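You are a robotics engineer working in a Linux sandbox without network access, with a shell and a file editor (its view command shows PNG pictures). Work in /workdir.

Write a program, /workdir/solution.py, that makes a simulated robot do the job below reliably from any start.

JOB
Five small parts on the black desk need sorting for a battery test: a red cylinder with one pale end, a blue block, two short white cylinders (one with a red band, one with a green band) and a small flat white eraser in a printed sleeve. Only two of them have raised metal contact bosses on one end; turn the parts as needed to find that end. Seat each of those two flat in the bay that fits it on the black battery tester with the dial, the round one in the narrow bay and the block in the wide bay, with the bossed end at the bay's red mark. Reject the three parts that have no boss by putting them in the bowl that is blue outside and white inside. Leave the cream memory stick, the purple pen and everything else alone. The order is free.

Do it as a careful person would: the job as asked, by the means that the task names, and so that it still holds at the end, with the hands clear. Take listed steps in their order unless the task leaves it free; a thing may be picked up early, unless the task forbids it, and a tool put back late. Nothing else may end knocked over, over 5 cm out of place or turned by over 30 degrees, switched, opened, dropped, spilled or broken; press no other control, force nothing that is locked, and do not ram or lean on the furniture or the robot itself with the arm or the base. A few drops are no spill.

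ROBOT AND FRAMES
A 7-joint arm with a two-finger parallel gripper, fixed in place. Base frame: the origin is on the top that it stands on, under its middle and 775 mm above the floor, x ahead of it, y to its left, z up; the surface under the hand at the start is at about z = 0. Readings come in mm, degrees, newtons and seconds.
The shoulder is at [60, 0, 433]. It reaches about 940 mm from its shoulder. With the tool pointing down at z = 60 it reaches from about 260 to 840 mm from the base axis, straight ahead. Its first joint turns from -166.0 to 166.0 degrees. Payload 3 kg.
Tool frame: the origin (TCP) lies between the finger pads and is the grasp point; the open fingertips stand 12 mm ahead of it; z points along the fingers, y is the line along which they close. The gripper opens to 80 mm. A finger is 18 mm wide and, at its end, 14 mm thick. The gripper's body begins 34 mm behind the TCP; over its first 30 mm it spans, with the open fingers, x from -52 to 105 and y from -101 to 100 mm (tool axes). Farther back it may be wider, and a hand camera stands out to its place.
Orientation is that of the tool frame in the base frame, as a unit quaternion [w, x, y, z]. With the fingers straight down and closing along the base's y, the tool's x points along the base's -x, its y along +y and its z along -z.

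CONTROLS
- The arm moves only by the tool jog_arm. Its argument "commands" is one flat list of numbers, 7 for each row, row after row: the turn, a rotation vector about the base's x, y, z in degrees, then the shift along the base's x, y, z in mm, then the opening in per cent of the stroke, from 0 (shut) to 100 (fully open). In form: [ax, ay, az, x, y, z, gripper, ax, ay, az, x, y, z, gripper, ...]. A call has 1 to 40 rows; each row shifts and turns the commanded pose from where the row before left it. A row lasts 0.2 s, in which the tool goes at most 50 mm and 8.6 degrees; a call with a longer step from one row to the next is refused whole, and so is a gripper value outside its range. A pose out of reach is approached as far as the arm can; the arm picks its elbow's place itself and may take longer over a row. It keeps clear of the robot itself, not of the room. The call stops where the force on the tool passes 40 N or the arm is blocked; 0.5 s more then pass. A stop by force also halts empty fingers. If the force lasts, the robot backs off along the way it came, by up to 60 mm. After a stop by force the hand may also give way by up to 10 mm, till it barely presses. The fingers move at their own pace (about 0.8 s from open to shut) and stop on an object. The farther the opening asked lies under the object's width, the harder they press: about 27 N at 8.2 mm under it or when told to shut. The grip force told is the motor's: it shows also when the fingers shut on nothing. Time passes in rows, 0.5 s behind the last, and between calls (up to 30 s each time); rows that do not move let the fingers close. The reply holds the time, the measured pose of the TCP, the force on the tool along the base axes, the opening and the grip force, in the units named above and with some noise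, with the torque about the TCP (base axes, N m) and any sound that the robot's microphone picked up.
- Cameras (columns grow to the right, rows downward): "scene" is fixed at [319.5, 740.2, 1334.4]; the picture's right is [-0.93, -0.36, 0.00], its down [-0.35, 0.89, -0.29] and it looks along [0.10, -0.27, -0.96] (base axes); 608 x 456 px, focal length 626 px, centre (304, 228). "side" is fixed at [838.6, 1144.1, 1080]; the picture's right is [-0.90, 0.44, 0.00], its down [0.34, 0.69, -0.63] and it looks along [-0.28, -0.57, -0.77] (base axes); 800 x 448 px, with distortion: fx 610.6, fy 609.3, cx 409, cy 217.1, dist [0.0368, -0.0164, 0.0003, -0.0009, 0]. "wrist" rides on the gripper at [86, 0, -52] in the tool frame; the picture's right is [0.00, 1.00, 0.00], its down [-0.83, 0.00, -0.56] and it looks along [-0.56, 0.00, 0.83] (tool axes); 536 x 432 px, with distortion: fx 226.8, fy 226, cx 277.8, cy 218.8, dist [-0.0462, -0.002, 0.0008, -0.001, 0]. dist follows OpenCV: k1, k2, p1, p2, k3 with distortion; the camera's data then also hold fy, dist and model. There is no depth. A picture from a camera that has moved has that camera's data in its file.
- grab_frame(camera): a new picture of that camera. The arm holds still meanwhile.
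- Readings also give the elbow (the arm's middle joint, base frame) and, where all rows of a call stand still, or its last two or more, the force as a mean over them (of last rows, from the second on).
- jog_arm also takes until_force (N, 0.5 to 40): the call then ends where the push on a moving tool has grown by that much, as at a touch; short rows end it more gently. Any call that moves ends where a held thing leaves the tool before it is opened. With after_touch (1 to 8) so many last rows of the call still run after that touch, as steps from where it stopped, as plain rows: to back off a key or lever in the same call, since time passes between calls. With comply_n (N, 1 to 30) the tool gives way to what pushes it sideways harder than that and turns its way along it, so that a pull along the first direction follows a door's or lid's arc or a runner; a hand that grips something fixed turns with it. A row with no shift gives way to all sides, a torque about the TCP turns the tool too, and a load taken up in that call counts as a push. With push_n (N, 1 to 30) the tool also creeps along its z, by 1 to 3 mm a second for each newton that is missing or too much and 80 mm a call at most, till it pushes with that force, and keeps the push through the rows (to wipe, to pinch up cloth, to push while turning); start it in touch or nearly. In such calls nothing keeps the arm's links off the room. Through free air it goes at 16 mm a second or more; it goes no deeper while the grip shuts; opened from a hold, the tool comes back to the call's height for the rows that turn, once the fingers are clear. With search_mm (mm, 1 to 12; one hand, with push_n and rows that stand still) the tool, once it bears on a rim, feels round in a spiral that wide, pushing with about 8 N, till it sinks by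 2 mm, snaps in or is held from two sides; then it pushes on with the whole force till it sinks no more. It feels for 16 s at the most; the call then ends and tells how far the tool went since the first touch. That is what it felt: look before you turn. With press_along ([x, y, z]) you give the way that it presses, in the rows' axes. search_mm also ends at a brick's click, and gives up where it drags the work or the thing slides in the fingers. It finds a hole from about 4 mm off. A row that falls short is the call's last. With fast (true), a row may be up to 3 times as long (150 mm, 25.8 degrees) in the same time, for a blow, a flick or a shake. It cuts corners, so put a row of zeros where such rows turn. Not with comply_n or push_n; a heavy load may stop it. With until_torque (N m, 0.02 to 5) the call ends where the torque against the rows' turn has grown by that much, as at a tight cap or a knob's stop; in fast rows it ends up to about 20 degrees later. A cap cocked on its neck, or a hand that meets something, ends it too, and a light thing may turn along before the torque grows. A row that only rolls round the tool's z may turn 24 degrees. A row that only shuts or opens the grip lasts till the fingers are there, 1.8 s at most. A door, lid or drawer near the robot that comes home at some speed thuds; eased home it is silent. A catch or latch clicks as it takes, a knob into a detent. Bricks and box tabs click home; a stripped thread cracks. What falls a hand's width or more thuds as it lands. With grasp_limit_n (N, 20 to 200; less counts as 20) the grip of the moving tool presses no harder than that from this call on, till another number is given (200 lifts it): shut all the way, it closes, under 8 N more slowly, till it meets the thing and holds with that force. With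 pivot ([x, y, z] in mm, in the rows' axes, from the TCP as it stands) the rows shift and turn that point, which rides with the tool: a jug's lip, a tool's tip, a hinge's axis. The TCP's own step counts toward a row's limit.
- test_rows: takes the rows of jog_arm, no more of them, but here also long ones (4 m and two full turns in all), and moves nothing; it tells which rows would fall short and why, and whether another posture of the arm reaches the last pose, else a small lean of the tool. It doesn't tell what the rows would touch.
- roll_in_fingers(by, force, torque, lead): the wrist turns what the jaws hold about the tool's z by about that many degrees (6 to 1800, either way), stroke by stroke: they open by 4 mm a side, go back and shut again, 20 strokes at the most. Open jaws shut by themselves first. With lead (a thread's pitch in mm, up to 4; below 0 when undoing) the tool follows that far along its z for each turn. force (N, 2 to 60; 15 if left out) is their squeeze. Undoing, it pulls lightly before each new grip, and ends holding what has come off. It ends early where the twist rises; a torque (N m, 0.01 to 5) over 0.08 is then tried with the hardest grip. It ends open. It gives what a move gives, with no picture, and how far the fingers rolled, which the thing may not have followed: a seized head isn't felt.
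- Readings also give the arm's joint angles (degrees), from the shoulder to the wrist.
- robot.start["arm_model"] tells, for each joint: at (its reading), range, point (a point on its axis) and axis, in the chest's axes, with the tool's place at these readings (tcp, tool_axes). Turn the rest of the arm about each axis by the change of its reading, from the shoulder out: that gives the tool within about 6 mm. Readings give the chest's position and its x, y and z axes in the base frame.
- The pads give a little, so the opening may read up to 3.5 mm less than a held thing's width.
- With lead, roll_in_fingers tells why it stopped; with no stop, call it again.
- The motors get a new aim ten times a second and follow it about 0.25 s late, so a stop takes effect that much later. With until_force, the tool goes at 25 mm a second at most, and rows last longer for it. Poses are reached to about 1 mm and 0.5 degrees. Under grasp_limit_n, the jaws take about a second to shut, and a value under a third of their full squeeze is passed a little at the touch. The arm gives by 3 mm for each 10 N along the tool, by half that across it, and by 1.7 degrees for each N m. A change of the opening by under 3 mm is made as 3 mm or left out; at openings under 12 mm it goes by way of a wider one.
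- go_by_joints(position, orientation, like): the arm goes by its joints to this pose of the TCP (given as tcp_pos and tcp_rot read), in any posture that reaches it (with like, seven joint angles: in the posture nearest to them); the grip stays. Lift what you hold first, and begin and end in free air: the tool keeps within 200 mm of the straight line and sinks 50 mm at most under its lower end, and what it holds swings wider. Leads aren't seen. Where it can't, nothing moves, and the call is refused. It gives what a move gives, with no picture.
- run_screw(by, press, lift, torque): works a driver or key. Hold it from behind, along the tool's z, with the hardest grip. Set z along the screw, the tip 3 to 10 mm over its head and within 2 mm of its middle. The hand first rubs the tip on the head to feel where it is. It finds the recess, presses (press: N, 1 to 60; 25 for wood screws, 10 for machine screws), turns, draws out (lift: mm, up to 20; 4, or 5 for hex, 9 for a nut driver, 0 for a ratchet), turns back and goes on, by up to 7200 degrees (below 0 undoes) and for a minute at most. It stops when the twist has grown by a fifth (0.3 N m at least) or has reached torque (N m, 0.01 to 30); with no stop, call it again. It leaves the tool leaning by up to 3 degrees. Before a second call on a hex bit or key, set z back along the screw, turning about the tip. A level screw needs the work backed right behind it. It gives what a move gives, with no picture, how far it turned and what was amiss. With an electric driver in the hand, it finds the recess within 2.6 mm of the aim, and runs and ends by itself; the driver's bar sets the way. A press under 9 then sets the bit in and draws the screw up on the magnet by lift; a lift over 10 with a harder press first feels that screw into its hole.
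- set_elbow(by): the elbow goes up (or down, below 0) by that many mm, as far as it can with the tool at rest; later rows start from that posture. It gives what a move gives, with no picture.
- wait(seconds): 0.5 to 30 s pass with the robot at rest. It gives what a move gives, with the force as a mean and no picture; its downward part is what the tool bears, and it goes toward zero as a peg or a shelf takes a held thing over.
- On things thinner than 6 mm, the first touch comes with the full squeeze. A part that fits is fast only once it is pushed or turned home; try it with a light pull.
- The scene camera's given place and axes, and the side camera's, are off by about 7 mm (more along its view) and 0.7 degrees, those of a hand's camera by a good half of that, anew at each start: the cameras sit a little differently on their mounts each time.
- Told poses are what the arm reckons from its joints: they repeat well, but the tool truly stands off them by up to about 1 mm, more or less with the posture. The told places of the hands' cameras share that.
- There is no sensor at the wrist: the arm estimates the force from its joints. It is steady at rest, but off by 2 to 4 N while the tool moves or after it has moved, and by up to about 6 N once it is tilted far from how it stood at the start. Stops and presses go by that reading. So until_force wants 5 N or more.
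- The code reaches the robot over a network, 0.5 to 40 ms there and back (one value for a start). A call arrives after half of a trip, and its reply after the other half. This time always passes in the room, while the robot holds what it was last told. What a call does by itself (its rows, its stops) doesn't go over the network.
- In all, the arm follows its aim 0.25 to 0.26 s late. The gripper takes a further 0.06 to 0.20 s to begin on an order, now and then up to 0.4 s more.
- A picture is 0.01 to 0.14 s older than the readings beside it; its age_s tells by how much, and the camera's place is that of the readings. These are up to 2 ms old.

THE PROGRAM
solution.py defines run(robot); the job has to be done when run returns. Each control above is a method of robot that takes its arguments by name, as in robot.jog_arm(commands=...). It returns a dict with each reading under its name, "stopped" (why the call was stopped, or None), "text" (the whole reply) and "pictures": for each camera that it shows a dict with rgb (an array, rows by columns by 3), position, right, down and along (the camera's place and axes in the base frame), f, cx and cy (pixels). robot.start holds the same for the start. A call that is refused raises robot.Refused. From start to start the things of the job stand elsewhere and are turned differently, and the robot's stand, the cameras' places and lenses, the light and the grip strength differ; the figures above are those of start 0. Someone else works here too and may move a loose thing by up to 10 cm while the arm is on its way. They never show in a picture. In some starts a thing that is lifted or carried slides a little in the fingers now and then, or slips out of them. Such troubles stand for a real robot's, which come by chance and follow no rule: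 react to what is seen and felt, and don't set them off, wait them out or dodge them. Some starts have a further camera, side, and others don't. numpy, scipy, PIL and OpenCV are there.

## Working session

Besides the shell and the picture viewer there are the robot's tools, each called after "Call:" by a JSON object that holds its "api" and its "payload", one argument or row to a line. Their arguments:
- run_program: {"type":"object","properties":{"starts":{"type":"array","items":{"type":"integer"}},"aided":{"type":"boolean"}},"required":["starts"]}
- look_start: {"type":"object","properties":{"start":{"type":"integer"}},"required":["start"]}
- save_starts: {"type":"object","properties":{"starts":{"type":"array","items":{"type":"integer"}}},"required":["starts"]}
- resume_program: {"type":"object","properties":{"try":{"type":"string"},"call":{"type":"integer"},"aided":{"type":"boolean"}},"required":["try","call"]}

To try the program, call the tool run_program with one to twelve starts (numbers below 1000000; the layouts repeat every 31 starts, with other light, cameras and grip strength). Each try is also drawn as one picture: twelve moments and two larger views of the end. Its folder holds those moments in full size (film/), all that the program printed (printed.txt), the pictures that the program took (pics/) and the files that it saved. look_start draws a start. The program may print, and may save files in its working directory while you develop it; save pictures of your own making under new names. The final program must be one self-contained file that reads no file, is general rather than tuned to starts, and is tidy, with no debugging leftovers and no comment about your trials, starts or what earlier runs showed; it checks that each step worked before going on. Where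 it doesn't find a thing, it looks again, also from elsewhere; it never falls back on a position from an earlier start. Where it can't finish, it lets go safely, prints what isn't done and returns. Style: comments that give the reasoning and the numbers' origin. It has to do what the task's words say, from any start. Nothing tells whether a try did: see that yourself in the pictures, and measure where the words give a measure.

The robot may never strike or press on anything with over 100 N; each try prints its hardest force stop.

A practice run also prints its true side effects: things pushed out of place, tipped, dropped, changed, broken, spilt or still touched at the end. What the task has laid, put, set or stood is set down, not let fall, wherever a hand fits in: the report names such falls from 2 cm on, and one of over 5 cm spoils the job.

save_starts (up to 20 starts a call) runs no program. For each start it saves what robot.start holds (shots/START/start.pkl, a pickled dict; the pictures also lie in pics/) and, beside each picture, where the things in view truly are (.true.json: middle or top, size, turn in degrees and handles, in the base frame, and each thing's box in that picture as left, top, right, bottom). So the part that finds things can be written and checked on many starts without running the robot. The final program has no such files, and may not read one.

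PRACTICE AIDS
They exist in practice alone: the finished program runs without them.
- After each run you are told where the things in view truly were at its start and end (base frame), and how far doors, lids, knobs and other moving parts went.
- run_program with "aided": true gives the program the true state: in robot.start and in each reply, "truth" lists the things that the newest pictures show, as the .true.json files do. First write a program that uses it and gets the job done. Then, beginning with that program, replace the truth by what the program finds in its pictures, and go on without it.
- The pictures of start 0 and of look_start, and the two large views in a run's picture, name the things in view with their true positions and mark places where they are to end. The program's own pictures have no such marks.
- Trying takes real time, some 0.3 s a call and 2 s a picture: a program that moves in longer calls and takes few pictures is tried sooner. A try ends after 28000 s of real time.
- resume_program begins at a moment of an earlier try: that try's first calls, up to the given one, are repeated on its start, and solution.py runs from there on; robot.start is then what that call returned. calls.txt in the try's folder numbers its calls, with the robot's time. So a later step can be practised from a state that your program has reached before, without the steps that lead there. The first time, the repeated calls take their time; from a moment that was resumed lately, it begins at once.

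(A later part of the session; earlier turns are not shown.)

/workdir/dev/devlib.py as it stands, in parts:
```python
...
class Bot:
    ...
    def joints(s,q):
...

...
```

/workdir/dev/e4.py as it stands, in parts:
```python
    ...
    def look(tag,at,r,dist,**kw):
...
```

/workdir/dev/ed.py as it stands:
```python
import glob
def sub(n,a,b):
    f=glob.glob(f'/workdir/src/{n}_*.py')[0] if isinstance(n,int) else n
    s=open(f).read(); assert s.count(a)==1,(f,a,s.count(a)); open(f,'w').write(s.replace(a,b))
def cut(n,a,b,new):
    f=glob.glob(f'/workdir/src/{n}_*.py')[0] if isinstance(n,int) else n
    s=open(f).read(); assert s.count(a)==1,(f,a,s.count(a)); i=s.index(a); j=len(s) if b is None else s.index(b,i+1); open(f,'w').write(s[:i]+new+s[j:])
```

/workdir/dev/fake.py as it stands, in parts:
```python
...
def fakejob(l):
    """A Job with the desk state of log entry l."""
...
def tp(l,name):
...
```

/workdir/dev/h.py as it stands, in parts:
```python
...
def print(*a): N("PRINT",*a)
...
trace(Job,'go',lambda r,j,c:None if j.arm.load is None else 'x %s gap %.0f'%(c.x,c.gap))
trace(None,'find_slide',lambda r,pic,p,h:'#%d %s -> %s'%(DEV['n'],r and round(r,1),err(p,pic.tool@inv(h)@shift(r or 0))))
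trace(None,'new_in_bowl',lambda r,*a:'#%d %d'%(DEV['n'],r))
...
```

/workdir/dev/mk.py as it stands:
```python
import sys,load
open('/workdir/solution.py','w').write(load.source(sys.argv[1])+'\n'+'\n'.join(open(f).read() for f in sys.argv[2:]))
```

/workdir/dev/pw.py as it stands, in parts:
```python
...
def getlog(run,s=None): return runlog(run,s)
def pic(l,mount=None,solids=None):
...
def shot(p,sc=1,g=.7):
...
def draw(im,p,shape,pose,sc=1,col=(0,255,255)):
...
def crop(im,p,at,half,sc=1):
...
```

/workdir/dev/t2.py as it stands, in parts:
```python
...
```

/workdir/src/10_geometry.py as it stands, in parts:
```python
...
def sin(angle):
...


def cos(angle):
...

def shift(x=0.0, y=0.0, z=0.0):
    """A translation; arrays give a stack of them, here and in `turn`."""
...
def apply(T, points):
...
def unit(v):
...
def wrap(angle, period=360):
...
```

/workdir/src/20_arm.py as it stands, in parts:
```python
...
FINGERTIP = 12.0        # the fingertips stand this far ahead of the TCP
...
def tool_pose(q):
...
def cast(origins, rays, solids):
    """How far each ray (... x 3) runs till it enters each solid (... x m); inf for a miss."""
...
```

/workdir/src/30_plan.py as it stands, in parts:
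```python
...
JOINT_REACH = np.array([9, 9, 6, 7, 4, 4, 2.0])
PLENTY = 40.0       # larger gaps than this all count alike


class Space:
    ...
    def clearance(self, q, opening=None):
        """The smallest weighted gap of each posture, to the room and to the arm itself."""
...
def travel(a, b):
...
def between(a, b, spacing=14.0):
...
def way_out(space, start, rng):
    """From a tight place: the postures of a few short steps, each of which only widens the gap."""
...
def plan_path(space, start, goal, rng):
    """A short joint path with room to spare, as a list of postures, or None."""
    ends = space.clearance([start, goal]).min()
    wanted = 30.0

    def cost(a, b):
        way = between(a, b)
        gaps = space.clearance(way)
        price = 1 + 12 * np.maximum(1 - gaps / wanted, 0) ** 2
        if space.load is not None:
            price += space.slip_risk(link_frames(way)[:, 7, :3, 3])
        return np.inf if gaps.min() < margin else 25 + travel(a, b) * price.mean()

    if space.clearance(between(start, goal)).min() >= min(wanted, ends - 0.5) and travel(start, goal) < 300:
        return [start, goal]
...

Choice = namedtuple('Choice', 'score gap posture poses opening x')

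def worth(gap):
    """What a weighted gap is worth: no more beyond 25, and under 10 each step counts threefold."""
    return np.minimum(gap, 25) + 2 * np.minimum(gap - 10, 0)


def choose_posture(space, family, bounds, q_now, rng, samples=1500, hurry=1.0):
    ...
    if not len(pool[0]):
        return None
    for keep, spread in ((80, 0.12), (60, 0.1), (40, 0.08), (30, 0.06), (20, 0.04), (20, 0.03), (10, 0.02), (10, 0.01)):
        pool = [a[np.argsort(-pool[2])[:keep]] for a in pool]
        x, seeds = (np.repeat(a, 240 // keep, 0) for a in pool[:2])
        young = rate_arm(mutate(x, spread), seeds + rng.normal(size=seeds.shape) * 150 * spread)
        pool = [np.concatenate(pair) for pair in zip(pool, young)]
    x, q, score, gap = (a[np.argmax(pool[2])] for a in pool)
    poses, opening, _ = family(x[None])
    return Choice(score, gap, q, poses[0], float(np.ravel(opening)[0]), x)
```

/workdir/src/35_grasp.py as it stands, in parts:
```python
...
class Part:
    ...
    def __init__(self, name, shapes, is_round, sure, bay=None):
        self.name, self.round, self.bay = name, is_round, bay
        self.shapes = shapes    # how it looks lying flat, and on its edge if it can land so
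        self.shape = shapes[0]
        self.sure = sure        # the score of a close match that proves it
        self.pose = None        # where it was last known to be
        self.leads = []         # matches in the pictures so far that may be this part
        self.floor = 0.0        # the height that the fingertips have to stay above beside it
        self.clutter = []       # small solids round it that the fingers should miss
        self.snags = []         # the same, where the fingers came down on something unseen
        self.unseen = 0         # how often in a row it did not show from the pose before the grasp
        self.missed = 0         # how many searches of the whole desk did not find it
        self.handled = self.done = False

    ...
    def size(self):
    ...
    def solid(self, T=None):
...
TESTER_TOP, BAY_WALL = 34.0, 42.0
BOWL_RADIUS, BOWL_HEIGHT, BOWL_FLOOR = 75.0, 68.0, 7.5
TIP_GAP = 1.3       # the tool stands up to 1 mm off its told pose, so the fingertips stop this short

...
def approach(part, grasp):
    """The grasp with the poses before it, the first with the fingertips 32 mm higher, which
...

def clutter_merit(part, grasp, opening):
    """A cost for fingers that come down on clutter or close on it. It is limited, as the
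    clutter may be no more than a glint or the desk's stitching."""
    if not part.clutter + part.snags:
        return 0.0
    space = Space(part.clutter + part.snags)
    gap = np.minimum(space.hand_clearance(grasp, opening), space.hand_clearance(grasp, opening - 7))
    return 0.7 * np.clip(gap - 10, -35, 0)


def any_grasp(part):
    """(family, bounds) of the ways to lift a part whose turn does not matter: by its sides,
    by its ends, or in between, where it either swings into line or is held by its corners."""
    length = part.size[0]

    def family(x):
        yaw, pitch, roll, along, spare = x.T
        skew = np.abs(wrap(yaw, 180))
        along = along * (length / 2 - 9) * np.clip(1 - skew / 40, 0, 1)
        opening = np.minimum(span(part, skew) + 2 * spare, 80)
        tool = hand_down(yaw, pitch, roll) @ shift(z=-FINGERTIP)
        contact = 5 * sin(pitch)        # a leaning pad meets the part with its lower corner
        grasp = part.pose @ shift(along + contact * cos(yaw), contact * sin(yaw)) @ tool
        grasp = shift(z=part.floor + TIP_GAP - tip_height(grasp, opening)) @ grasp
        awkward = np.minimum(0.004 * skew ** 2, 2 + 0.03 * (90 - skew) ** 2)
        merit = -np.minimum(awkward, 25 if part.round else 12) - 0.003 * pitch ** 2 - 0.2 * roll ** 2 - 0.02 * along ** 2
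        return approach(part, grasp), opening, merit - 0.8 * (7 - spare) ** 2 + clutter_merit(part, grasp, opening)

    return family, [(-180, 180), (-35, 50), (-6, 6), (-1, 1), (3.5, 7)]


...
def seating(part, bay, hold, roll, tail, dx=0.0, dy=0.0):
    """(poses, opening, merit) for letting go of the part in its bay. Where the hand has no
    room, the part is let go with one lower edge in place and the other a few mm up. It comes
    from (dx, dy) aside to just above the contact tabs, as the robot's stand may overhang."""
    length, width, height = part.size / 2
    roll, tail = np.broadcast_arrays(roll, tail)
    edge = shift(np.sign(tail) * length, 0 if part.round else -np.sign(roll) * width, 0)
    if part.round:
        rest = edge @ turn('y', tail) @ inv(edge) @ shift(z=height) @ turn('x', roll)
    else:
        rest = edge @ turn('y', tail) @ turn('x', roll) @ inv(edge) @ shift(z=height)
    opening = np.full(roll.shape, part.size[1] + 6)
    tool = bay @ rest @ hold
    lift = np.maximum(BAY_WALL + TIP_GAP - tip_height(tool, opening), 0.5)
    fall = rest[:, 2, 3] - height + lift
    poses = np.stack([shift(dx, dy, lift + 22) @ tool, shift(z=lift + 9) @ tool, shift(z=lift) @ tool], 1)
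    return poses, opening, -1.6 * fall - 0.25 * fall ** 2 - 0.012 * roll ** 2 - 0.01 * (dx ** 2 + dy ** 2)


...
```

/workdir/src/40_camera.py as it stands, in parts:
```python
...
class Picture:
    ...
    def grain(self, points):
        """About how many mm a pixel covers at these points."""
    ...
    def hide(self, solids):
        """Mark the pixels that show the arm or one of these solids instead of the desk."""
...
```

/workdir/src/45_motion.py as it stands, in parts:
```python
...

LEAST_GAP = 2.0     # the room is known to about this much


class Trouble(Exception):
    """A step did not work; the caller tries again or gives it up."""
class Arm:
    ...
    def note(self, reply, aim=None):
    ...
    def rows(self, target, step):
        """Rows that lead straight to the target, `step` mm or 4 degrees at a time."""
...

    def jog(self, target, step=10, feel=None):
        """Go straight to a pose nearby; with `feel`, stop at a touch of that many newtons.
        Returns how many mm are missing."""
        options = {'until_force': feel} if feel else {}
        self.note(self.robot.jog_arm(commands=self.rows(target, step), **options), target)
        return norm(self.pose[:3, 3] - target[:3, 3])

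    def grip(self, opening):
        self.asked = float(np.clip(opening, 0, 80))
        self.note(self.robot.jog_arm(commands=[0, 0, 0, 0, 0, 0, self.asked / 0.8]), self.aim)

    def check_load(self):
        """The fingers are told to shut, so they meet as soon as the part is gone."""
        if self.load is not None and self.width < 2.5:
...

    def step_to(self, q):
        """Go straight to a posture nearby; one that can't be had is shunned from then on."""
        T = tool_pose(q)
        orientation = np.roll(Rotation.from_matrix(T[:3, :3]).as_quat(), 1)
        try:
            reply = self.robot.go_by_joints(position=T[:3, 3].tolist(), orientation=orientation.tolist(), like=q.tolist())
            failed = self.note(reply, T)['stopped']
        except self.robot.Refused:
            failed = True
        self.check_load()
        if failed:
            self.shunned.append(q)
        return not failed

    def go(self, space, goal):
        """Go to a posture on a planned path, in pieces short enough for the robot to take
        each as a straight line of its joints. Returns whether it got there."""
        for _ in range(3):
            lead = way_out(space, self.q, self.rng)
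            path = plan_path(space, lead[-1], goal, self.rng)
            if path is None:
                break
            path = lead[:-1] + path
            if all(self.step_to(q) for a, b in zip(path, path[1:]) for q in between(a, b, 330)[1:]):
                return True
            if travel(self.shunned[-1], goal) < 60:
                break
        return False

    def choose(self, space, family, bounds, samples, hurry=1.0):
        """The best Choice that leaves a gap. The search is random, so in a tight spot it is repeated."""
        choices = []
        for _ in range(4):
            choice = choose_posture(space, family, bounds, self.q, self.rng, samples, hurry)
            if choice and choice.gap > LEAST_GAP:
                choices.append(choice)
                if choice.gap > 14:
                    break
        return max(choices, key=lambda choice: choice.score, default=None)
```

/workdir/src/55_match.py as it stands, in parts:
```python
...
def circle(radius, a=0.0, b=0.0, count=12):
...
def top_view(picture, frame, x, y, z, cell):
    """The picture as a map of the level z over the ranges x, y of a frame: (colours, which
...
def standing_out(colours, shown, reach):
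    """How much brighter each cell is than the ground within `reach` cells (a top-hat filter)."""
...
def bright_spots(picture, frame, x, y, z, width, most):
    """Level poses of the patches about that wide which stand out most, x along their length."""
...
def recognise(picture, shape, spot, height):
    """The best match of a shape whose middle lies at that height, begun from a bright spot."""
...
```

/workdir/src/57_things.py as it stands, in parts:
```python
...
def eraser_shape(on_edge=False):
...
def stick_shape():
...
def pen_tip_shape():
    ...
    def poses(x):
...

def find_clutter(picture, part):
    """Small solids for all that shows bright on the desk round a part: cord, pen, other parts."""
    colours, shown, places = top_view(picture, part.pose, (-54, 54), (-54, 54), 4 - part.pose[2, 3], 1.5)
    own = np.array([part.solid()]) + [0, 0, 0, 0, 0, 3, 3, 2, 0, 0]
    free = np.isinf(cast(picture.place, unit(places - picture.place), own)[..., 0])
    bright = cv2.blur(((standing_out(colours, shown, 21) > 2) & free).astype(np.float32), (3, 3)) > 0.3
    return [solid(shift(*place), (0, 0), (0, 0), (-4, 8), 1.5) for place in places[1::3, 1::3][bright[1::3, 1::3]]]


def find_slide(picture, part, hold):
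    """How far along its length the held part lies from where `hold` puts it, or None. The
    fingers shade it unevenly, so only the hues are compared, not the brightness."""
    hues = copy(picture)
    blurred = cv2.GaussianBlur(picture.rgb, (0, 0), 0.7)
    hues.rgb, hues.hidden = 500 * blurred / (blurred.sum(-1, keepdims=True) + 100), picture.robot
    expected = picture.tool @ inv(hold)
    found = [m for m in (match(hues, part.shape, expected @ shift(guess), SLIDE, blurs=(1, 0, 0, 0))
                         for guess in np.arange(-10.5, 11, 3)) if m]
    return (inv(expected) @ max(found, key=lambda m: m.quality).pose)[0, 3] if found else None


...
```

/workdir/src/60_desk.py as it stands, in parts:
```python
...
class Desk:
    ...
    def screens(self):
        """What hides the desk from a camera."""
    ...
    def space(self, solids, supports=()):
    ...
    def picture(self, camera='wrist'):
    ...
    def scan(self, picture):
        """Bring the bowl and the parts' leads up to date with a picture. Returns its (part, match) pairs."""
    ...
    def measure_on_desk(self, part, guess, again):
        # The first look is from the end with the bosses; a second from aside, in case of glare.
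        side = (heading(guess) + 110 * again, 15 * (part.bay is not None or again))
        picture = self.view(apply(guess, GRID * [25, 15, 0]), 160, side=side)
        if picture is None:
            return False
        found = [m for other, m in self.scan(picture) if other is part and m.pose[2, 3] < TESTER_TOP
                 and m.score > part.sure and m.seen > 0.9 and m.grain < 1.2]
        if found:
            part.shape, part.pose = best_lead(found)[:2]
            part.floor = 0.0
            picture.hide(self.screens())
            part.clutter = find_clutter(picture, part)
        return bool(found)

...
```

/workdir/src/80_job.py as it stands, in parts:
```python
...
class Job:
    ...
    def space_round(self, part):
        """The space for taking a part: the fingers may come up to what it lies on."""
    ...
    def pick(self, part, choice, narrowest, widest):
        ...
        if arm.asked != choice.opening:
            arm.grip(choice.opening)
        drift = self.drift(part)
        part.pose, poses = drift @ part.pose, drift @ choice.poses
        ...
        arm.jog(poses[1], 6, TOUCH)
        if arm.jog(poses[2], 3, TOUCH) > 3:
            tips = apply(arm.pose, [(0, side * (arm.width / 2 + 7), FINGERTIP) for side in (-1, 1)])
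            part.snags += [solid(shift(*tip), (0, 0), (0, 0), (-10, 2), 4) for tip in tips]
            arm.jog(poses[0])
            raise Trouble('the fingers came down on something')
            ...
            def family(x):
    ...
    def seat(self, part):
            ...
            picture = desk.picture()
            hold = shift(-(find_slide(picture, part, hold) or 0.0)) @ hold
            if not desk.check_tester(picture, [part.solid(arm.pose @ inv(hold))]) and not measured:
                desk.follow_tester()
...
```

```bash
cd /workdir/dev; python3 t2.py 023 1 14 18 24 29 | awk '{ if ($4=="jog_") print }' | python3 -c "
import sys,re
L=[l.rstrip() for l in sys.stdin]
for i,l in enumerate(L):
    w=float(re.search(r' w ([\d.]+)',l).group(1)); 
    if i and w>float(re.search(r' w ([\d.]+)',L[i-1]).group(1))+3 and l.split()[1]==L[i-1].split()[1]: print(L[i-1][:60],'->',l[11:45])
"; for s in 1 14 18 24 29; do echo "# $s"; grep -B2 -A1 find_slide ../runs/023_start$s/notes.txt | grep -E "find_slide|go x|fit_marks" | cut -d' ' -f2- | cut -c1-70 | paste - - -; done
```

```text
1 aa 120 jog_ [-0.7  0.6  8. ] 0.0 90 w 12.5 tcp [ 5.6  0.2  -> g_ [-2.1  0.6  7. ] 0.0 90 w 19.5 
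1 ni 145 jog_ [-0.7 -0.6 11. ] 0.0 90 w 25.0 tcp [-7.7 -5.3  -> g_ [-1.4 -1.4  9. ] 0.0 90 w 32.0 
14 aa 135 jog_ [-1. -1.  8.] -1.0 89 w 12.5 tcp [ 3.3 -0.4 1 -> og_ [0. 1. 7.] 0.0 90 w 19.8 tcp [
14 ni 159 jog_ [-2. -2. 14.] 0.0 94 w 25.5 tcp [ 1.3 -4.7 27 -> og_ [-2. -1. 12.] 2.0 99 w 32.3 tc
14 ni 184 jog_ [-0.  0. 12.] -1.0 90 w 25.5 tcp [-5.  -1.8 2 -> og_ [-1.  1.  9.] 2.0 90 w 31.5 tc
18 aa 118 jog_ [-1.4 -0.1 11. ] 3.0 81 w 12.5 tcp [ 5.3 -3.1 -> og_ [-2.8  2.8  7. ] 1.0 90 w 19.5
18 ni 142 jog_ [ 0.  -1.4 11. ] 0.0 90 w 24.9 tcp [-11.8  -4 -> og_ [ 0.  -1.4  9. ] 0.0 90 w 31.9
24 aa 99 jog_ [-1.4 -0.1 11. ] 3.0 82 w 12.4 tcp [ 8.8 -2.7  -> og_ [-2.1  0.6  7. ] 3.0 90 w 20.4
24 ni 124 jog_ [ 0.  -1.4 11. ] 0.0 90 w 24.8 tcp [-13.5  -4 -> og_ [ 0.  -1.4  9. ] 0.0 90 w 32.0
29 aa 135 jog_ [ 0. -1.  8.] 0.0 89 w 12.6 tcp [ 4.1 -0.9 18 -> og_ [-1. -2.  7.] 0.0 90 w 20.6 tc
29 ni 160 jog_ [-1. -2. 12.] 0.0 90 w 25.2 tcp [ 2.9 -4.9 25 -> og_ [-1. -1.  9.] 0.0 90 w 32.1 tc
# 1
go x [ 0.  -0.2  2.7 -2.2] gap 40	find_slide #24 0.3 -> err [ 0.   0.7 -0.6] 0deg tilt 90	fit_marks #24 5/5 [0.3 0.3] 0.3deg
go x [12.   0.   0.1  1.2] gap 25	find_slide #29 1.4 -> err [ 0.7 -0.7  0.4] 0deg tilt 90	fit_marks #29 3/3 [-0.4 -0.2] 0.2deg
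# 14
go x [ 0.  -1.1  0.3  0.4] gap 40	find_slide #26 -0.3 -> err [0.3 0.4 0.8] 0deg tilt 89	fit_marks #26 5/5 [ 0.1 -0.4] -0.3deg
go x [12.   0.1  9.8  3.3] gap 22	find_slide #31 0.8 -> err [ 1.8  0.6 -0.3] -1deg tilt 90	fit_marks #31 4/4 [0.5 0.1] -0.3deg
go x [12.  -0.   0.4 -0.2] gap 19	find_slide #37 -1.3 -> err [0.3 1.2 0.4] 2deg tilt 92	fit_marks #37 4/4 [ 0.9 -0.2] -0.6deg
# 18
go x [14.8 -9.4  5.6  1.5] gap 25	find_slide #24 1.3 -> err [-0.1 -0.9 -0.1] -3deg tilt 81	fit_marks #24 5/5 [ 0.2 -0.1] 0.1deg
go x [ 8.3  0.   6.7 -0.6] gap 5	find_slide #29 -1.0 -> err [-0.4 -0.4 -0.7] 0deg tilt 90	fit_marks #29 1/1 [-0.7  0.7] -0.0deg
# 24
go x [14.6 -8.4  2.5  0.9] gap 25	find_slide #25 -1.1 -> err [ 0.5 -0.3  0.7] -3deg tilt 82	fit_marks #25 5/5 [ 0.2 -0.1] -0.0deg
go x [ 8.   0.1  7.4 -1.6] gap 5	find_slide #30 -0.8 -> err [-0.8  0.4 -0.7] 0deg tilt 90	fit_marks #30 1/1 [-0.3  0.8] 0.2deg
# 29
go x [ 0.2 -0.5  3.4 -8.6] gap 35	find_slide #26 1.2 -> err [ 1.8 -0.5 -0.2] -0deg tilt 89	fit_marks #26 5/5 [-1.  -1.4] 0.0deg
go x [12.  -0.   1.5  0.7] gap 24	find_slide #31 1.7 -> err [ 1.6 -0.1 -0.2] 0deg tilt 90	fit_marks #31 4/4 [-0.6 -1. ] 0.0deg
```

```bash
cd /workdir/dev; cat > e1.py <<'EOF'
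from ed import *
# planning
sub(30,'''    """A short joint path with room to spare, as a list of postures, or None."""
    ends = space.clearance([start, goal]).min()
    wanted = 30.0
''','''    """A short joint path with room to spare, as a list of postures, or None."""
    ends = space.clearance([start, goal]).min()
    wanted = 30.0
    if space.clearance(goal)[0] < LEAST_GAP:
        return None
''')
sub(30,"price = 1 + 12 * np.maximum(1 - gaps / wanted, 0) ** 2","price = 1 + 12 * np.maximum(1 - gaps / wanted, 0) ** 2 + np.maximum(7 - gaps, 0) ** 2")
sub(30,"PLENTY = 40.0       # larger gaps than this all count alike","PLENTY = 40.0       # larger gaps than this all count alike\nLEAST_GAP = 2.0     # the room is known to about this much")
sub(45,"LEAST_GAP = 2.0     # the room is known to about this much\n\n\n","")
sub(30,'''    """What a weighted gap is worth: no more beyond 25, and under 10 each step counts threefold."""
    return np.minimum(gap, 25) + 2 * np.minimum(gap - 10, 0)''','''    """What a weighted gap is worth: no more beyond 25, under 10 each step counts threefold,
    and near the least gap allowed it outweighs every other merit."""
    return np.minimum(gap, 25) + 2 * np.minimum(gap - 10, 0) + 10 * np.minimum(gap - LEAST_GAP - 1, 0)''')
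cut(45,"    def jog(self","    def grip(",'''    def jog(self, target, step=10, feel=None):
        """Go straight to a pose nearby; with `feel`, stop at a touch of that many newtons. The
        joints' friction can feign a touch, so it counts only if a second push gets no further.
        Returns how many mm are missing."""
        options, missing = {'until_force': feel} if feel else {}, np.inf
        for _ in range(3):
            reply = self.note(self.robot.jog_arm(commands=self.rows(target, step), **options), target)
            before, missing = missing, norm(self.pose[:3, 3] - target[:3, 3])
            if not (feel and reply['stopped']) or min(missing, before - missing) < 1.5:
                break
        return missing

''')
cut(45,"    def step_to(self","    def choose(",'''    def step_to(self, q):
        """Go straight to a posture nearby; one that can't be had is shunned from then on."""
        T = tool_pose(q)
        orientation = np.roll(Rotation.from_matrix(T[:3, :3]).as_quat(), 1)
        try:
            reply = self.robot.go_by_joints(position=T[:3, 3].tolist(), orientation=orientation.tolist(), like=q.tolist())
            failed = self.note(reply, T)['stopped']
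        except self.robot.Refused:
            if travel(self.q, q) > 50:      # where the wrist passes straight, it takes only short steps
                return self.step_to((self.q + q) / 2) and self.step_to(q)
            failed = True
        self.check_load()
        if failed:
            self.shunned.append(q)
        return not failed

    def go(self, space, goal):
        """Go to a posture on a planned path, in pieces short enough for the robot to take
        each as a straight line of its joints. Returns whether it got there."""
        for _ in range(3):
            out, back = way_out(space, self.q, self.rng), way_out(space, goal, self.rng)
            path = plan_path(space, out[-1], back[-1], self.rng)
            if path is None:
                break
            path = out[:-1] + path + back[::-1][1:]
            if all(self.step_to(q) for a, b in zip(path, path[1:]) for q in between(a, b, 330)[1:]):
                return True
            if travel(self.shunned[-1], goal) < 60:
                break
        return False

''')
# grasping
cut(35,"def clutter_merit(","def any_grasp(",'''def clutter_merit(part, grasp, opening):
    """A cost for fingers that come within 2.5 mm of clutter, on their way down or as they close.
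    It is small where a finger merely comes to rest on the cord, which is thinner than any part."""
    points = np.array(part.clutter + part.snags)
    if not len(points):
        return 0.0
    x, y, z = np.moveaxis(apply(inv(grasp), points), -1, 0)
    beside, outside = np.maximum(np.abs(x) - 9, z - FINGERTIP), np.abs(y) - opening[:, None] / 2
    to_finger = np.maximum(beside, outside - 14 - (FINGERTIP - z) / 4)       # it thickens upward
    gap = np.where(points[:, 2] <= CORD, np.maximum(beside, outside), to_finger)
    return -8 * np.maximum(2.5 - gap.min(1), 0) - 4 * np.clip(2.5 - to_finger.min(1), 0, 3)


''')
sub(35,'''        yaw, pitch, roll, along, spare = x.T
        skew = np.abs(wrap(yaw, 180))
        along = along * (length / 2 - 9) * np.clip(1 - skew / 40, 0, 1)
''','''        yaw, pitch, roll, offset, spare = x.T
        skew = np.abs(wrap(yaw, 180))
        along = offset * (length / 2 - 7) * np.clip(1 - skew / 50, 0, 1)
        across = offset * 3 * np.clip(skew / 20 - 3, 0, 1)
''')
sub(35,'''        contact = 5 * sin(pitch)        # a leaning pad meets the part with its lower corner
        grasp = part.pose @ shift(along + contact * cos(yaw), contact * sin(yaw)) @ tool''','''        contact = 8 * sin(pitch)        # a leaning pad meets the part with its lower corner
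        grasp = part.pose @ shift(along + contact * cos(yaw), across + contact * sin(yaw)) @ tool''')
sub(35,'''        merit = -np.minimum(awkward, 25 if part.round else 12) - 0.003 * pitch ** 2 - 0.2 * roll ** 2 - 0.02 * along ** 2
        return approach(part, grasp), opening, merit - 0.8 * (7 - spare) ** 2 + clutter_merit(part, grasp, opening)
''','''        cost = (np.minimum(awkward, 25 if part.round else 12) + 0.003 * pitch ** 2 + 0.2 * roll ** 2
                + 0.03 * along ** 2 + 0.4 * across ** 2 + 0.8 * (7 - spare) ** 2)
        return approach(part, grasp), opening, clutter_merit(part, grasp, opening) - cost
''')
sub(35,"TIP_GAP = 1.3 ","CORD = 4.0          # the white cord's thickness\nTIP_GAP = 1.3 ")
sub(35,"# small solids round it that the fingers should miss","# points on the things round it, which the fingers should miss")
sub(35,'''    opening = np.full(roll.shape, part.size[1] + 6)
    tool = bay @ rest @ hold
''','''    rest[:, :2, 3] /= 2       # as it settles, its middle goes only part of the way back over that edge
    opening = np.full(roll.shape, part.size[1] + 6)
    tool = bay @ rest @ hold
''')
cut(57,"def find_clutter(","def find_slide(",'''def find_clutter(picture, part):
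    """Points on all that shows bright on the desk round a part: cord, pen, stick, other parts.
    What is under 2.5 mm wide is the desk's stitching; what is over 6 mm wide counts as 14 high."""
    colours, shown, places = top_view(picture, part.pose, (-54, 54), (-54, 54), CORD - part.pose[2, 3], 0.8)
    own = np.array([part.solid()]) + [0, 0, 0, 0, 0, 2.5, 2.5, 1, 0, 0]
    free = np.isinf(cast(picture.place, unit(places - picture.place), own)[..., 0])
    excess = standing_out(colours, shown, 39)
    bright = ((excess > max(0.45 * np.percentile(excess[~free], 85), 1)) & free).astype(np.uint8)
    bright, thick = (cv2.morphologyEx(bright, cv2.MORPH_OPEN, cv2.getStructuringElement(cv2.MORPH_ELLIPSE, (n, n)))
                     for n in (4, 9))
    return [(x, y, z) for cells, heights in ((bright, [CORD]), (thick, [7, 14]))
            for x, y, _ in places[::3, ::3][cells[::3, ::3] > 0] for z in heights]


''')
sub(80,'''        if arm.jog(poses[2], 3, TOUCH) > 3:
            tips = apply(arm.pose, [(0, side * (arm.width / 2 + 7), FINGERTIP) for side in (-1, 1)])
            part.snags += [solid(shift(*tip), (0, 0), (0, 0), (-10, 2), 4) for tip in tips]
''','''        if arm.jog(poses[2], 3, TOUCH) > CORD + 1:
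            tips = apply(arm.pose, [(x, side * (arm.width / 2 + 7), FINGERTIP) for x in (-5, 5) for side in (-1, 1)])
            part.snags += tips.tolist()
''')
sub(80,'''            hold = shift(-(find_slide(picture, part, hold) or 0.0)) @ hold
''','''            # A slide is measured to about 1.3 mm, so a small one is mostly the measure's own error.
            slide = find_slide(picture, part, hold)
            hold = shift(-slide if abs(slide) > 2.5 else -slide / 3) @ hold
''')
sub(57,"[0, 3] if found else None","[0, 3] if found else 0.0")
sub(57,'''from where `hold` puts it, or None. The
    fingers shade it unevenly, so only the hues''','''from where `hold` puts it. The fingers
    shade it unevenly, so only the hues''')
EOF
python3 e1.py; sed -i 's/err(p,pic.tool@inv(h)@shift(r or 0))/err(p,pic.tool@inv(h)@shift(r if abs(r)>2.5 else r\/3))/' h.py
cat > t5.py <<'EOF'
from fake import *
import sys
ims=[]
for a in sys.argv[1:]:
    run,s,n=a.split(':'); s,n=int(s),int(n)
    G=getlog(run,s); L={l['n']:l for l in G['log']}; l=L[n]
    job=fakejob(l); arm=job.arm; desk=job.desk
    part=desk.parts[2]; part.pose=tp(l,'eraser'); p=pic(l); p.hide(desk.screens()); part.clutter=find_clutter(p,part)
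    colours,shown,places=top_view(p,part.pose,(-54,54),(-54,54),4-part.pose[2,3],.25)
    im=bgr(gam(colours,.8)).copy()
    px=lambda P:tuple(int(v) for v in (apply(inv(part.pose),P)[:2]+54)*4)
    for c in part.clutter: cv2.circle(im,px(c),1,(0,0,255) if c[2]>5 else (255,0,0),-1)
    for k in range(3):
        t=time.process_time(); c=arm.choose(job.space_round(part),*any_grasp(part),3000)
        print(s,len(part.clutter),c and (c.x,round(c.gap),round(c.score),clutter_merit(part,c.poses[-1:],np.array([c.opening]))),round(time.process_time()-t))
        if c:
            for side in (-1,1):
                P=apply(c.poses[-1],[(x,side*(c.opening/2+y),12) for x,y in ((-9,0),(9,0),(9,14),(-9,14))])
                cv2.polylines(im,[np.array([px(q) for q in P])],True,(0,255,0),1); cv2.circle(im,px(P[np.argmin(P[:2,2])]),4,(0,255,255),-1)
    ims.append(im[::-1])
cv2.imwrite('o.png',np.hstack(ims))
EOF
python3 t5.py 023:12:24 023:28:21
```

```text
12 520 (array([-112.9 ,  -22.22,   -5.54,    0.11,    6.86]), 5, -43, array([-12.])) 8
12 520 (array([-91.69, -33.13,  -5.66,   0.9 ,   6.98]), 8, -40, array([-14.55])) 8
12 520 (array([-92.17, -33.79,  -6.  ,   0.96,   4.99]), 6, -38, array([-12.14])) 8
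28 372 (array([ -5.36, -18.  ,  -5.06,   0.99,   5.59]), 8, -11, array([-0.])) 8
28 372 (array([ -6.47, -21.87,  -4.56,   0.51,   5.62]), 7, -12, array([-0.])) 7
28 372 (array([ -6.51, -19.35,  -4.61,   0.94,   6.98]), 9, -6, array([-0.])) 7
```

View /workdir/dev/o.png

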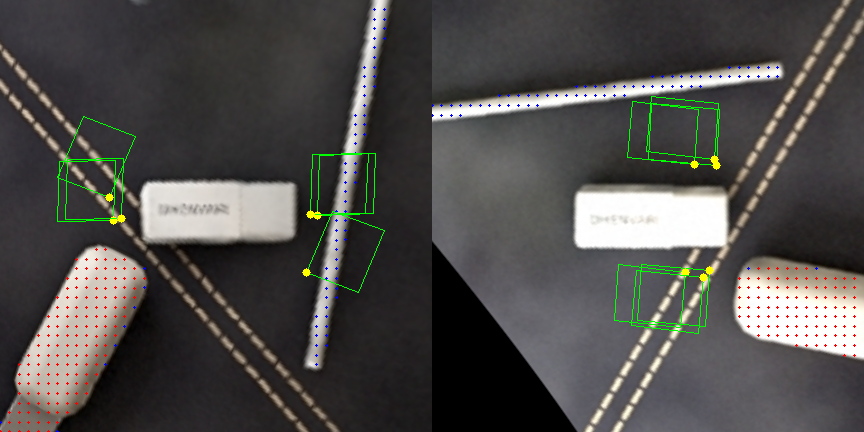

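```bash
cd /workdir/dev; cat > e1.py <<'EOF'
from ed import *
sub(35,'''        cost = (np.minimum(awkward, 25 if part.round else 12) + 0.003 * pitch ** 2 + 0.2 * roll ** 2
                + 0.03 * along ** 2''','''        # A roll lifts one pad, and both should reach to 3 mm above the desk to hold a part of 7.
        higher_pad = TIP_GAP + (opening + 14 - spare) * np.abs(grasp[:, 2, 1])
        cost = (np.minimum(awkward, 25 if part.round else 12) + 0.003 * pitch ** 2 + 0.05 * roll ** 2
                + 4 * np.maximum(higher_pad - 3, 0) ** 2 + 0.03 * along ** 2''')
EOF
python3 e1.py; python3 t5.py 023:12:24 023:28:21; cat > t9.py <<'EOF'
from fake import *
ims=[]
for s,n,at in ((18,16,(392,-42,7)),(28,18,(425,-2,4)),(28,19,(425,-2,4))):
    G=getlog('023',s); L={l['n']:l for l in G['log']}; l=L[n]; job=fakejob(l); desk=job.desk
    p=pic(l); p.hide(desk.screens()); at=np.array(at,float)
    im=shot(p,3,.8)
    for spot in bright_spots(p,desk.room,(-640,340),(-135,515),6,12,20):
        if norm(spot[:2,3]-at[:2])<35:
            print(s,n,'spot',spot[:2,3],'grain %.2f'%p.grain(at),'slant %.0f'%np.degrees(np.arccos(unit(p.place-at)[2])))
            for name,sh in (('eraser',eraser_shape()),('stick',stick_shape()),('pen',pen_tip_shape())):
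                m=recognise(p,sh,spot,sh.size[2]/2)
                if m:
                    print('   ',name,'%.2f %.2f'%(m.quality,m.overlap),m.tones,'seen %.2f'%m.seen)
                    if name!='pen': draw(im,p,sh,m.pose,3,(0,255,255) if name=='eraser' else (0,0,255))
    ims.append(crop(im,p,at,170,3))
cv2.imwrite('o2.png',np.hstack(ims))
EOF
python3 t9.py
```

```text
12 520 (array([171.46,  49.97,  -0.41,   0.89,   3.87]), 4, -31, array([-0.])) 6
12 520 (array([170.7 ,  50.  ,   0.31,   1.  ,   4.95]), 4, -41, array([-0.])) 6
12 520 (array([174.01,  47.15,  -4.38,   0.99,   4.34]), 4, -28, array([-0.])) 6
28 372 (array([ -5.5 , -20.59,  -3.83,   0.99,   5.66]), 9, -7, array([-0.])) 6
28 372 (array([ -4.36, -20.69,  -3.34,   1.  ,   6.72]), 8, -8, array([-0.])) 6
28 372 (array([ -7.26, -20.66,  -4.24,   0.77,   5.43]), 8, -10, array([-0.])) 6
18 16 spot [394.09 -27.53] grain 0.60 slant 51
    eraser 0.91 0.82 True seen 0.87
    stick 0.90 0.75 True seen 0.85
    pen 0.74 0.71 False seen 0.67
```

View /workdir/dev/o2.png

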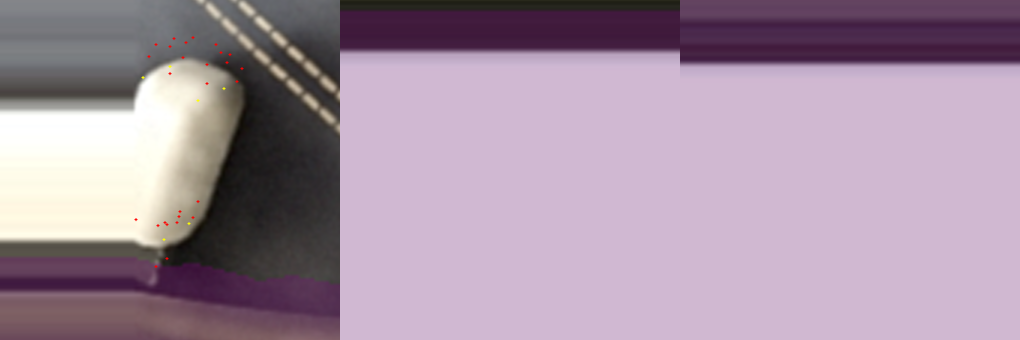

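```bash
cd /workdir/dev; cat > e1.py <<'EOF'
from ed import *
sub(30,"'score gap posture poses opening x'","'score gap merit posture poses opening x'")
sub(30,'''    poses, opening, _ = family(x[None])
    return Choice(score, gap, q,''','''    poses, opening, merit = family(x[None])
    return Choice(score, gap, merit[0], q,''')
sub(45,"if choice.gap > 14:","if choice.gap > 14 and choice.merit > -25:")
sub(35,"(-35, 50), (-6, 6)","(-40, 55), (-6, 6)")
sub(60,'''        found = [m for other, m in self.scan(picture) if other is part and m.pose[2, 3] < TESTER_TOP
                 and m.score > part.sure and m.seen > 0.9 and m.grain < 1.2]''','''        # At the picture's edge things are seen too slantwise to be sure of them; they get their own look.
        found = [m for other, m in self.scan(picture) if other is part and m.pose[2, 3] < TESTER_TOP
                 and m.score > part.sure and m.seen > 0.9 and m.grain < 1.2 and norm((m.pose - guess)[:2, 3]) < 45]''')
EOF
python3 e1.py; python3 mk.py 99 h.py
```

```text
(no output)
```

Call:
{"api": "run_program", "payload": {
  "starts": [12,28,20,29,18],
  "aided": true
}}

```text
start 12: the program ran to its end; ended at 407 s after 171 calls; force stops 0; side effects: none; picture: runs/026_start12/film.png
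truly, at the start (base frame, mm): aa cell middle [314.0, 353.0, 7.0], turned 25.0 degrees; tester cell bay top [222.0, 231.0, 37.0], turned -135.0 degrees; nine volt battery middle [354.0, 252.0, 9.0], turned 65.0 degrees; tester nine volt bay top [171.0, 180.0, 37.0], turned -135.0 degrees; cartridge fuse middle [382.0, 325.0, 5.0], turned -135.0 degrees; cereal bowl middle [417.0, 446.0, 34.0], turned -135.0 degrees; cartridge fuse middle [230.0, 340.0, 5.0], turned -115.0 degrees; eraser middle [426.0, -6.0, 4.0], turned 4.0 degrees; computer power button middle [390.0, 6.0, 239.0], slid to -0.0 (shut 0.0, open 3.0); sticky note middle [484.0, 118.0, 70.0], turned -135.0 degrees; sticky note middle [552.0, 185.0, 62.0], turned -135.0 degrees; sticky note middle [428.0, 62.0, 69.0], turned -135.0 degrees; pen middle [441.0, 248.0, 5.0], turned -129.0 degrees; white charging cord middle [521.0, 247.0, 2.0]; sticky note middle [672.0, 306.0, 62.0], turned -135.0 degrees; battery tester button middle [215.0, 113.0, 38.0], slid to -0.0 (shut 0.0, open 3.0)
truly, at the end (base frame, mm): aa cell middle [222.0, 229.0, 46.0], turned -135.0 degrees; tester cell bay top [222.0, 231.0, 37.0], turned -135.0 degrees; nine volt battery middle [172.0, 179.0, 48.0], turned -135.0 degrees; tester nine volt bay top [171.0, 180.0, 37.0], turned -135.0 degrees; cartridge fuse middle [413.0, 438.0, 13.0], turned -61.0 degrees; cereal bowl middle [417.0, 446.0, 34.0], turned -135.0 degrees; cartridge fuse middle [397.0, 459.0, 13.0], turned -34.0 degrees; eraser middle [409.0, 453.0, 15.0], turned 39.0 degrees; pen middle [441.0, 248.0, 5.0], turned -129.0 degrees; headphones middle [624.0, 497.0, 44.0], turned 177.0 degrees; battery tester middle [212.0, 184.0, 23.0], turned -135.0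 degrees; middle desk drawer middle [463.0, 409.0, -89.0], slid to 0.0 (shut 0.0, open 312.0)
truly, parts that move: computer power button slides from 0 (shut) to 3 (open) mm: -0 at the start, -0 to -0 on the way, -0 at the end; battery tester button slides from 0 (shut) to 3 (open) mm: -0 at the start, -0 to -0 on the way, -0 at the end; camera record button slides from 0 (shut) to 3 (open) mm: -0 at the start, -0 to -0 on the way, -0 at the end; battery tester needle turns from 0 (shut) to 76 (open) degrees: -0 at the start, -0 to -0 on the way, -0 at the end; middle desk drawer slides from 0 (shut) to 312 (open) mm: 0 at the start, 0 to 0 on the way, 0 at the end; piano a sharp one key slides from 0 (shut) to 9 (open) mm: -0 at the start, -0 to -0 on the way, -0 at the end; piano c sharp two key slides from 0 (shut) to 9 (open) mm: -0 at the start, -0 to -0 on the way, -0 at the end; piano d sharp two key slides from 0 (shut) to 9 (open) mm: -0 at the start, -0 to -0 on the way, -0 at the end

start 28: the program ran to its end; ended at 502 s after 229 calls; force stops 0; side effects: none; picture: runs/026_start28/film.png
truly, at the start (base frame, mm): aa cell middle [314.0, 353.0, 7.0], turned 25.0 degrees; tester cell bay top [222.0, 231.0, 37.0], turned -135.0 degrees; nine volt battery middle [354.0, 252.0, 9.0], turned 65.0 degrees; tester nine volt bay top [171.0, 180.0, 37.0], turned -135.0 degrees; cartridge fuse middle [382.0, 325.0, 5.0], turned -135.0 degrees; cereal bowl middle [417.0, 446.0, 34.0], turned -135.0 degrees; cartridge fuse middle [230.0, 340.0, 5.0], turned -115.0 degrees; eraser middle [425.0, -2.0, 4.0], turned -104.0 degrees; battery tester middle [212.0, 184.0, 23.0], turned -135.0 degrees; battery tester button middle [215.0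, 113.0, 38.0], slid to -0.0 (shut 0.0, open 3.0); pen middle [441.0, 248.0, 5.0], turned -129.0 degrees; computer power button middle [390.0, 6.0, 239.0], slid to -0.0 (shut 0.0, open 3.0)
truly, at the end (base frame, mm): aa cell middle [223.0, 228.0, 46.0], turned -133.0 degrees; tester cell bay top [222.0, 231.0, 37.0], turned -135.0 degrees; nine volt battery middle [172.0, 180.0, 48.0], turned -135.0 degrees; tester nine volt bay top [171.0, 180.0, 37.0], turned -135.0 degrees; cartridge fuse middle [403.0, 445.0, 13.0], turned 173.0 degrees; cereal bowl middle [417.0, 446.0, 34.0], turned -135.0 degrees; cartridge fuse middle [419.0, 449.0, 18.0], turned -113.0 degrees; eraser middle [425.0, 430.0, 15.0], turned -1.0 degrees; computer power button middle [390.0, 6.0, 239.0], slid to -0.0 (shut 0.0, open 3.0); battery tester button middle [215.0, 113.0, 38.0], slid to -0.0 (shut 0.0, open 3.0); battery tester middle [212.0, 184.0, 23.0], turned -135.0 degrees; sticky note middle [428.0, 62.0, 69.0], turned -135.0 degrees; sticky note middle [484.0, 118.0, 70.0], turned -135.0 degrees; pen middle [441.0, 248.0, 5.0], turned -129.0 degrees; camera record button middle [239.0, -31.0, 45.0], slid to -0.0 (shut 0.0, open 3.0); pocket camera middle [244.0, -18.0, 21.0], turned -129.0 degrees
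truly, parts that move: battery tester button slides from 0 (shut) to 3 (open) mm: -0 at the start, -0 to -0 on the way, -0 at the end; computer power button slides from 0 (shut) to 3 (open) mm: -0 at the start, -0 to -0 on the way, -0 at the end; camera record button slides from 0 (shut) to 3 (open) mm: -0 at the start, -0 to -0 on the way, -0 at the end; right desk drawer slides from 0 (shut) to 312 (open) mm: 0 at the start, 0 to 0 on the way, 0 at the end; battery tester needle turns from 0 (shut) to 76 (open) degrees: -0 at the start, -0 to -0 on the way, -0 at the end; middle desk drawer slides from 0 (shut) to 312 (open) mm: 0 at the start, 0 to 0 on the way, 0 at the end

start 20: the program ran to its end; ended at 370 s after 170 calls; force stops 0; side effects: none; picture: runs/026_start20/film.png
truly, at the start (base frame, mm): aa cell middle [314.0, 353.0, 7.0], turned 25.0 degrees; tester cell bay top [222.0, 231.0, 37.0], turned -135.0 degrees; nine volt battery middle [354.0, 252.0, 9.0], turned 65.0 degrees; tester nine volt bay top [171.0, 180.0, 37.0], turned -135.0 degrees; cartridge fuse middle [382.0, 325.0, 5.0], turned -135.0 degrees; cereal bowl middle [417.0, 446.0, 34.0], turned -135.0 degrees; cartridge fuse middle [230.0, 340.0, 5.0], turned -115.0 degrees; eraser middle [520.0, 45.0, 4.0], turned -99.0 degrees; computer power button middle [390.0, 6.0, 239.0], slid to -0.0 (shut 0.0, open 3.0); sticky note middle [552.0, 185.0, 62.0], turned -135.0 degrees; sticky note middle [484.0, 118.0, 70.0], turned -135.0 degrees; sticky note middle [428.0, 62.0, 69.0], turned -135.0 degrees; sticky note middle [672.0, 306.0, 62.0], turned -135.0 degrees
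truly, at the end (base frame, mm): aa cell middle [222.0, 229.0, 46.0], turned -138.0 degrees; tester cell bay top [222.0, 231.0, 37.0], turned -135.0 degrees; nine volt battery middle [171.0, 180.0, 48.0], turned -134.0 degrees; tester nine volt bay top [171.0, 180.0, 37.0], turned -135.0 degrees; cartridge fuse middle [415.0, 437.0, 13.0], turned -44.0 degrees; cereal bowl middle [417.0, 446.0, 34.0], turned -135.0 degrees; cartridge fuse middle [435.0, 435.0, 13.0], turned -15.0 degrees; eraser middle [412.0, 446.0, 18.0], turned -21.0 degrees; pen middle [441.0, 248.0, 5.0], turned -129.0 degrees; battery tester middle [212.0, 184.0, 23.0], turned -135.0 degrees; middle desk drawer middle [463.0, 409.0, -89.0], slid to 0.0 (shut 0.0, open 312.0); white charging cord middle [521.0, 247.0, 2.0]; headphones middle [624.0, 497.0, 44.0], turned 177.0 degrees; sticky note middle [552.0, 185.0, 62.0], turned -135.0 degrees; battery tester button middle [215.0, 113.0, 38.0], slid to -0.0 (shut 0.0, open 3.0); sticky note middle [484.0, 118.0, 70.0], turned -135.0 degrees
truly, parts that move: computer power button slides from 0 (shut) to 3 (open) mm: -0 at the start, -0 to -0 on the way, -0 at the end; battery tester button slides from 0 (shut) to 3 (open) mm: -0 at the start, -0 to -0 on the way, -0 at the end; battery tester needle turns from 0 (shut) to 76 (open) degrees: -0 at the start, -0 to -0 on the way, -0 at the end; camera record button slides from 0 (shut) to 3 (open) mm: -0 at the start, -0 to -0 on the way, -0 at the end; middle desk drawer slides from 0 (shut) to 312 (open) mm: 0 at the start, 0 to 0 on the way, 0 at the end; right desk drawer slides from 0 (shut) to 312 (open) mm: 0 at the start, 0 to 0 on the way, 0 at the end

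start 29: the program ran to its end; ended at 284 s after 148 calls; force stops 0; side effects: none; picture: runs/026_start29/film.png
truly, at the start (base frame, mm): aa cell middle [472.0, 27.0, 7.0], turned -20.0 degrees; tester cell bay top [320.0, 6.0, 37.0], turned 180.0 degrees; nine volt battery middle [428.0, -73.0, 9.0], turned 20.0 degrees; tester nine volt bay top [248.0, 6.0, 37.0], turned 180.0 degrees; cartridge fuse middle [500.0, -41.0, 5.0], turned 180.0 degrees; cereal bowl middle [610.0, 20.0, 34.0], turned 180.0 degrees; cartridge fuse middle [404.0, 78.0, 5.0], turned -160.0 degrees; eraser middle [336.0, -217.0, 4.0], turned -65.0 degrees; headphones middle [793.0, -90.0, 44.0], turned 132.0 degrees; sticky note middle [692.0, -259.0, 62.0], turned 180.0 degrees; sticky note middle [794.0, -259.0, 62.0], turned 180.0 degrees; sticky note middle [876.0, -259.0, 77.0], turned 180.0 degrees; sticky note middle [521.0, -259.0, 62.0], turned 180.0 degrees; white charging cord middle [543.0, -194.0, 2.0]; pen middle [487.0, -137.0, 5.0], turned -174.0 degrees; interface line input button middle [993.0, -74.0, 67.0], slid to -0.0 (shut 0.0, open 3.0)
truly, at the end (base frame, mm): aa cell middle [321.0, 6.0, 46.0], turned 179.0 degrees; tester cell bay top [320.0, 6.0, 37.0], turned 180.0 degrees; nine volt battery middle [249.0, 5.0, 48.0], turned 179.0 degrees; tester nine volt bay top [248.0, 6.0, 37.0], turned 180.0 degrees; cartridge fuse middle [614.0, 44.0, 13.0], turned -100.0 degrees; cereal bowl middle [610.0, 20.0, 34.0], turned 180.0 degrees; cartridge fuse middle [602.0, -1.0, 13.0], turned -112.0 degrees; eraser middle [622.0, 14.0, 12.0], turned 155.0 degrees; battery tester middle [280.0, -20.0, 23.0], turned 180.0 degrees;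 battery tester button middle [232.0, -72.0, 38.0], slid to -0.0 (shut 0.0, open 3.0); pen middle [487.0, -137.0, 5.0], turned -174.0 degrees; sticky note middle [425.0, -259.0, 70.0], turned 180.0 degrees; sticky note middle [347.0, -259.0, 69.0], turned 180.0 degrees; sticky note middle [521.0, -259.0, 62.0], turned 180.0 degrees; white charging cord middle [543.0, -194.0, 2.0]; pocket camera middle [160.0, -186.0, 21.0], turned -174.0 degrees
truly, parts that move: interface line input button slides from 0 (shut) to 3 (open) mm: -0 at the start, -0 to -0 on the way, -0 at the end; middle desk drawer slides from 0 (shut) to 312 (open) mm: 0 at the start, 0 to 0 on the way, 0 at the end; battery tester button slides from 0 (shut) to 3 (open) mm: -0 at the start, -0 to -0 on the way, -0 at the end; battery tester needle turns from 0 (shut) to 76 (open) degrees: -0 at the start, -0 to -0 on the way, -0 at the end; right desk drawer slides from 0 (shut) to 312 (open) mm: 0 at the start, 0 to 0 on the way, 0 at the end; camera record button slides from 0 (shut) to 3 (open) mm: -0 at the start, -0 to -0 on the way, -0 at the end

start 18: the program ran to its end; ended at 294 s after 145 calls; force stops 0; side effects: none; picture: runs/026_start18/film.png
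truly, at the start (base frame, mm): aa cell middle [314.0, 353.0, 7.0], turned 25.0 degrees; tester cell bay top [222.0, 231.0, 37.0], turned -135.0 degrees; nine volt battery middle [354.0, 251.0, 9.0], turned 65.0 degrees; tester nine volt bay top [171.0, 180.0, 37.0], turned -135.0 degrees; cartridge fuse middle [383.0, 325.0, 5.0], turned -135.0 degrees; cereal bowl middle [417.0, 445.0, 34.0], turned -135.0 degrees; cartridge fuse middle [230.0, 340.0, 5.0], turned -115.0 degrees; eraser middle [544.0, 81.0, 4.0], turned 68.0 degrees; pen middle [441.0, 248.0, 5.0], turned -129.0 degrees; sticky note middle [552.0, 185.0, 62.0], turned -135.0 degrees; sticky note middle [484.0, 117.0, 70.0], turned -135.0 degrees; white charging cord middle [521.0, 246.0, 2.0]; computer power button middle [390.0, 6.0, 239.0], slid to -0.0 (shut 0.0, open 3.0); sticky note middle [672.0, 306.0, 62.0], turned -135.0 degrees; battery tester needle middle [266.0, 174.0, 37.0], turned to -0.0 degrees (shut 0.0, open 76.0); sticky note middle [428.0, 62.0, 69.0], turned -135.0 degrees
truly, at the end (base frame, mm): aa cell middle [222.0, 227.0, 46.0], turned -134.0 degrees; tester cell bay top [222.0, 231.0, 37.0], turned -135.0 degrees; nine volt battery middle [172.0, 180.0, 48.0], turned -135.0 degrees; tester nine volt bay top [171.0, 180.0, 37.0], turned -135.0 degrees; cartridge fuse middle [395.0, 455.0, 13.0], turned -24.0 degrees; cereal bowl middle [417.0, 445.0, 34.0], turned -135.0 degrees; cartridge fuse middle [433.0, 438.0, 13.0], turned 15.0 degrees; eraser middle [411.0, 459.0, 15.0], turned -126.0 degrees; pen middle [441.0, 248.0, 5.0], turned -129.0 degrees; battery tester middle [212.0, 184.0, 23.0], turned -135.0 degrees; computer power button middle [390.0,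 6.0, 239.0], slid to -0.0 (shut 0.0, open 3.0); sticky note middle [484.0, 117.0, 70.0], turned -135.0 degrees; battery tester button middle [215.0, 113.0, 38.0], slid to -0.0 (shut 0.0, open 3.0); sticky note middle [428.0, 62.0, 69.0], turned -135.0 degrees; sticky note middle [552.0, 185.0, 62.0], turned -135.0 degrees; white charging cord middle [521.0, 246.0, 2.0]
truly, parts that move: computer power button slides from 0 (shut) to 3 (open) mm: -0 at the start, -0 to -0 on the way, -0 at the end; battery tester needle turns from 0 (shut) to 76 (open) degrees: -0 at the start, -0 to -0 on the way, -0 at the end; battery tester button slides from 0 (shut) to 3 (open) mm: -0 at the start, -0 to -0 on the way, -0 at the end; camera record button slides from 0 (shut) to 3 (open) mm: -0 at the start, -0 to -0 on the way, -0 at the end; right desk drawer slides from 0 (shut) to 312 (open) mm: 0 at the start, 0 to 0 on the way, 0 at the end; middle desk drawer slides from 0 (shut) to 312 (open) mm: 0 at the start, 0 to 0 on the way, 0 at the end; interface line input button slides from 0 (shut) to 3 (open) mm: -0 at the start, -0 to -0 on the way, -0 at the end; interface mute button slides from 0 (shut) to 3 (open) mm: -0 at the start, -0 to -0 on the way, -0 at the end
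```

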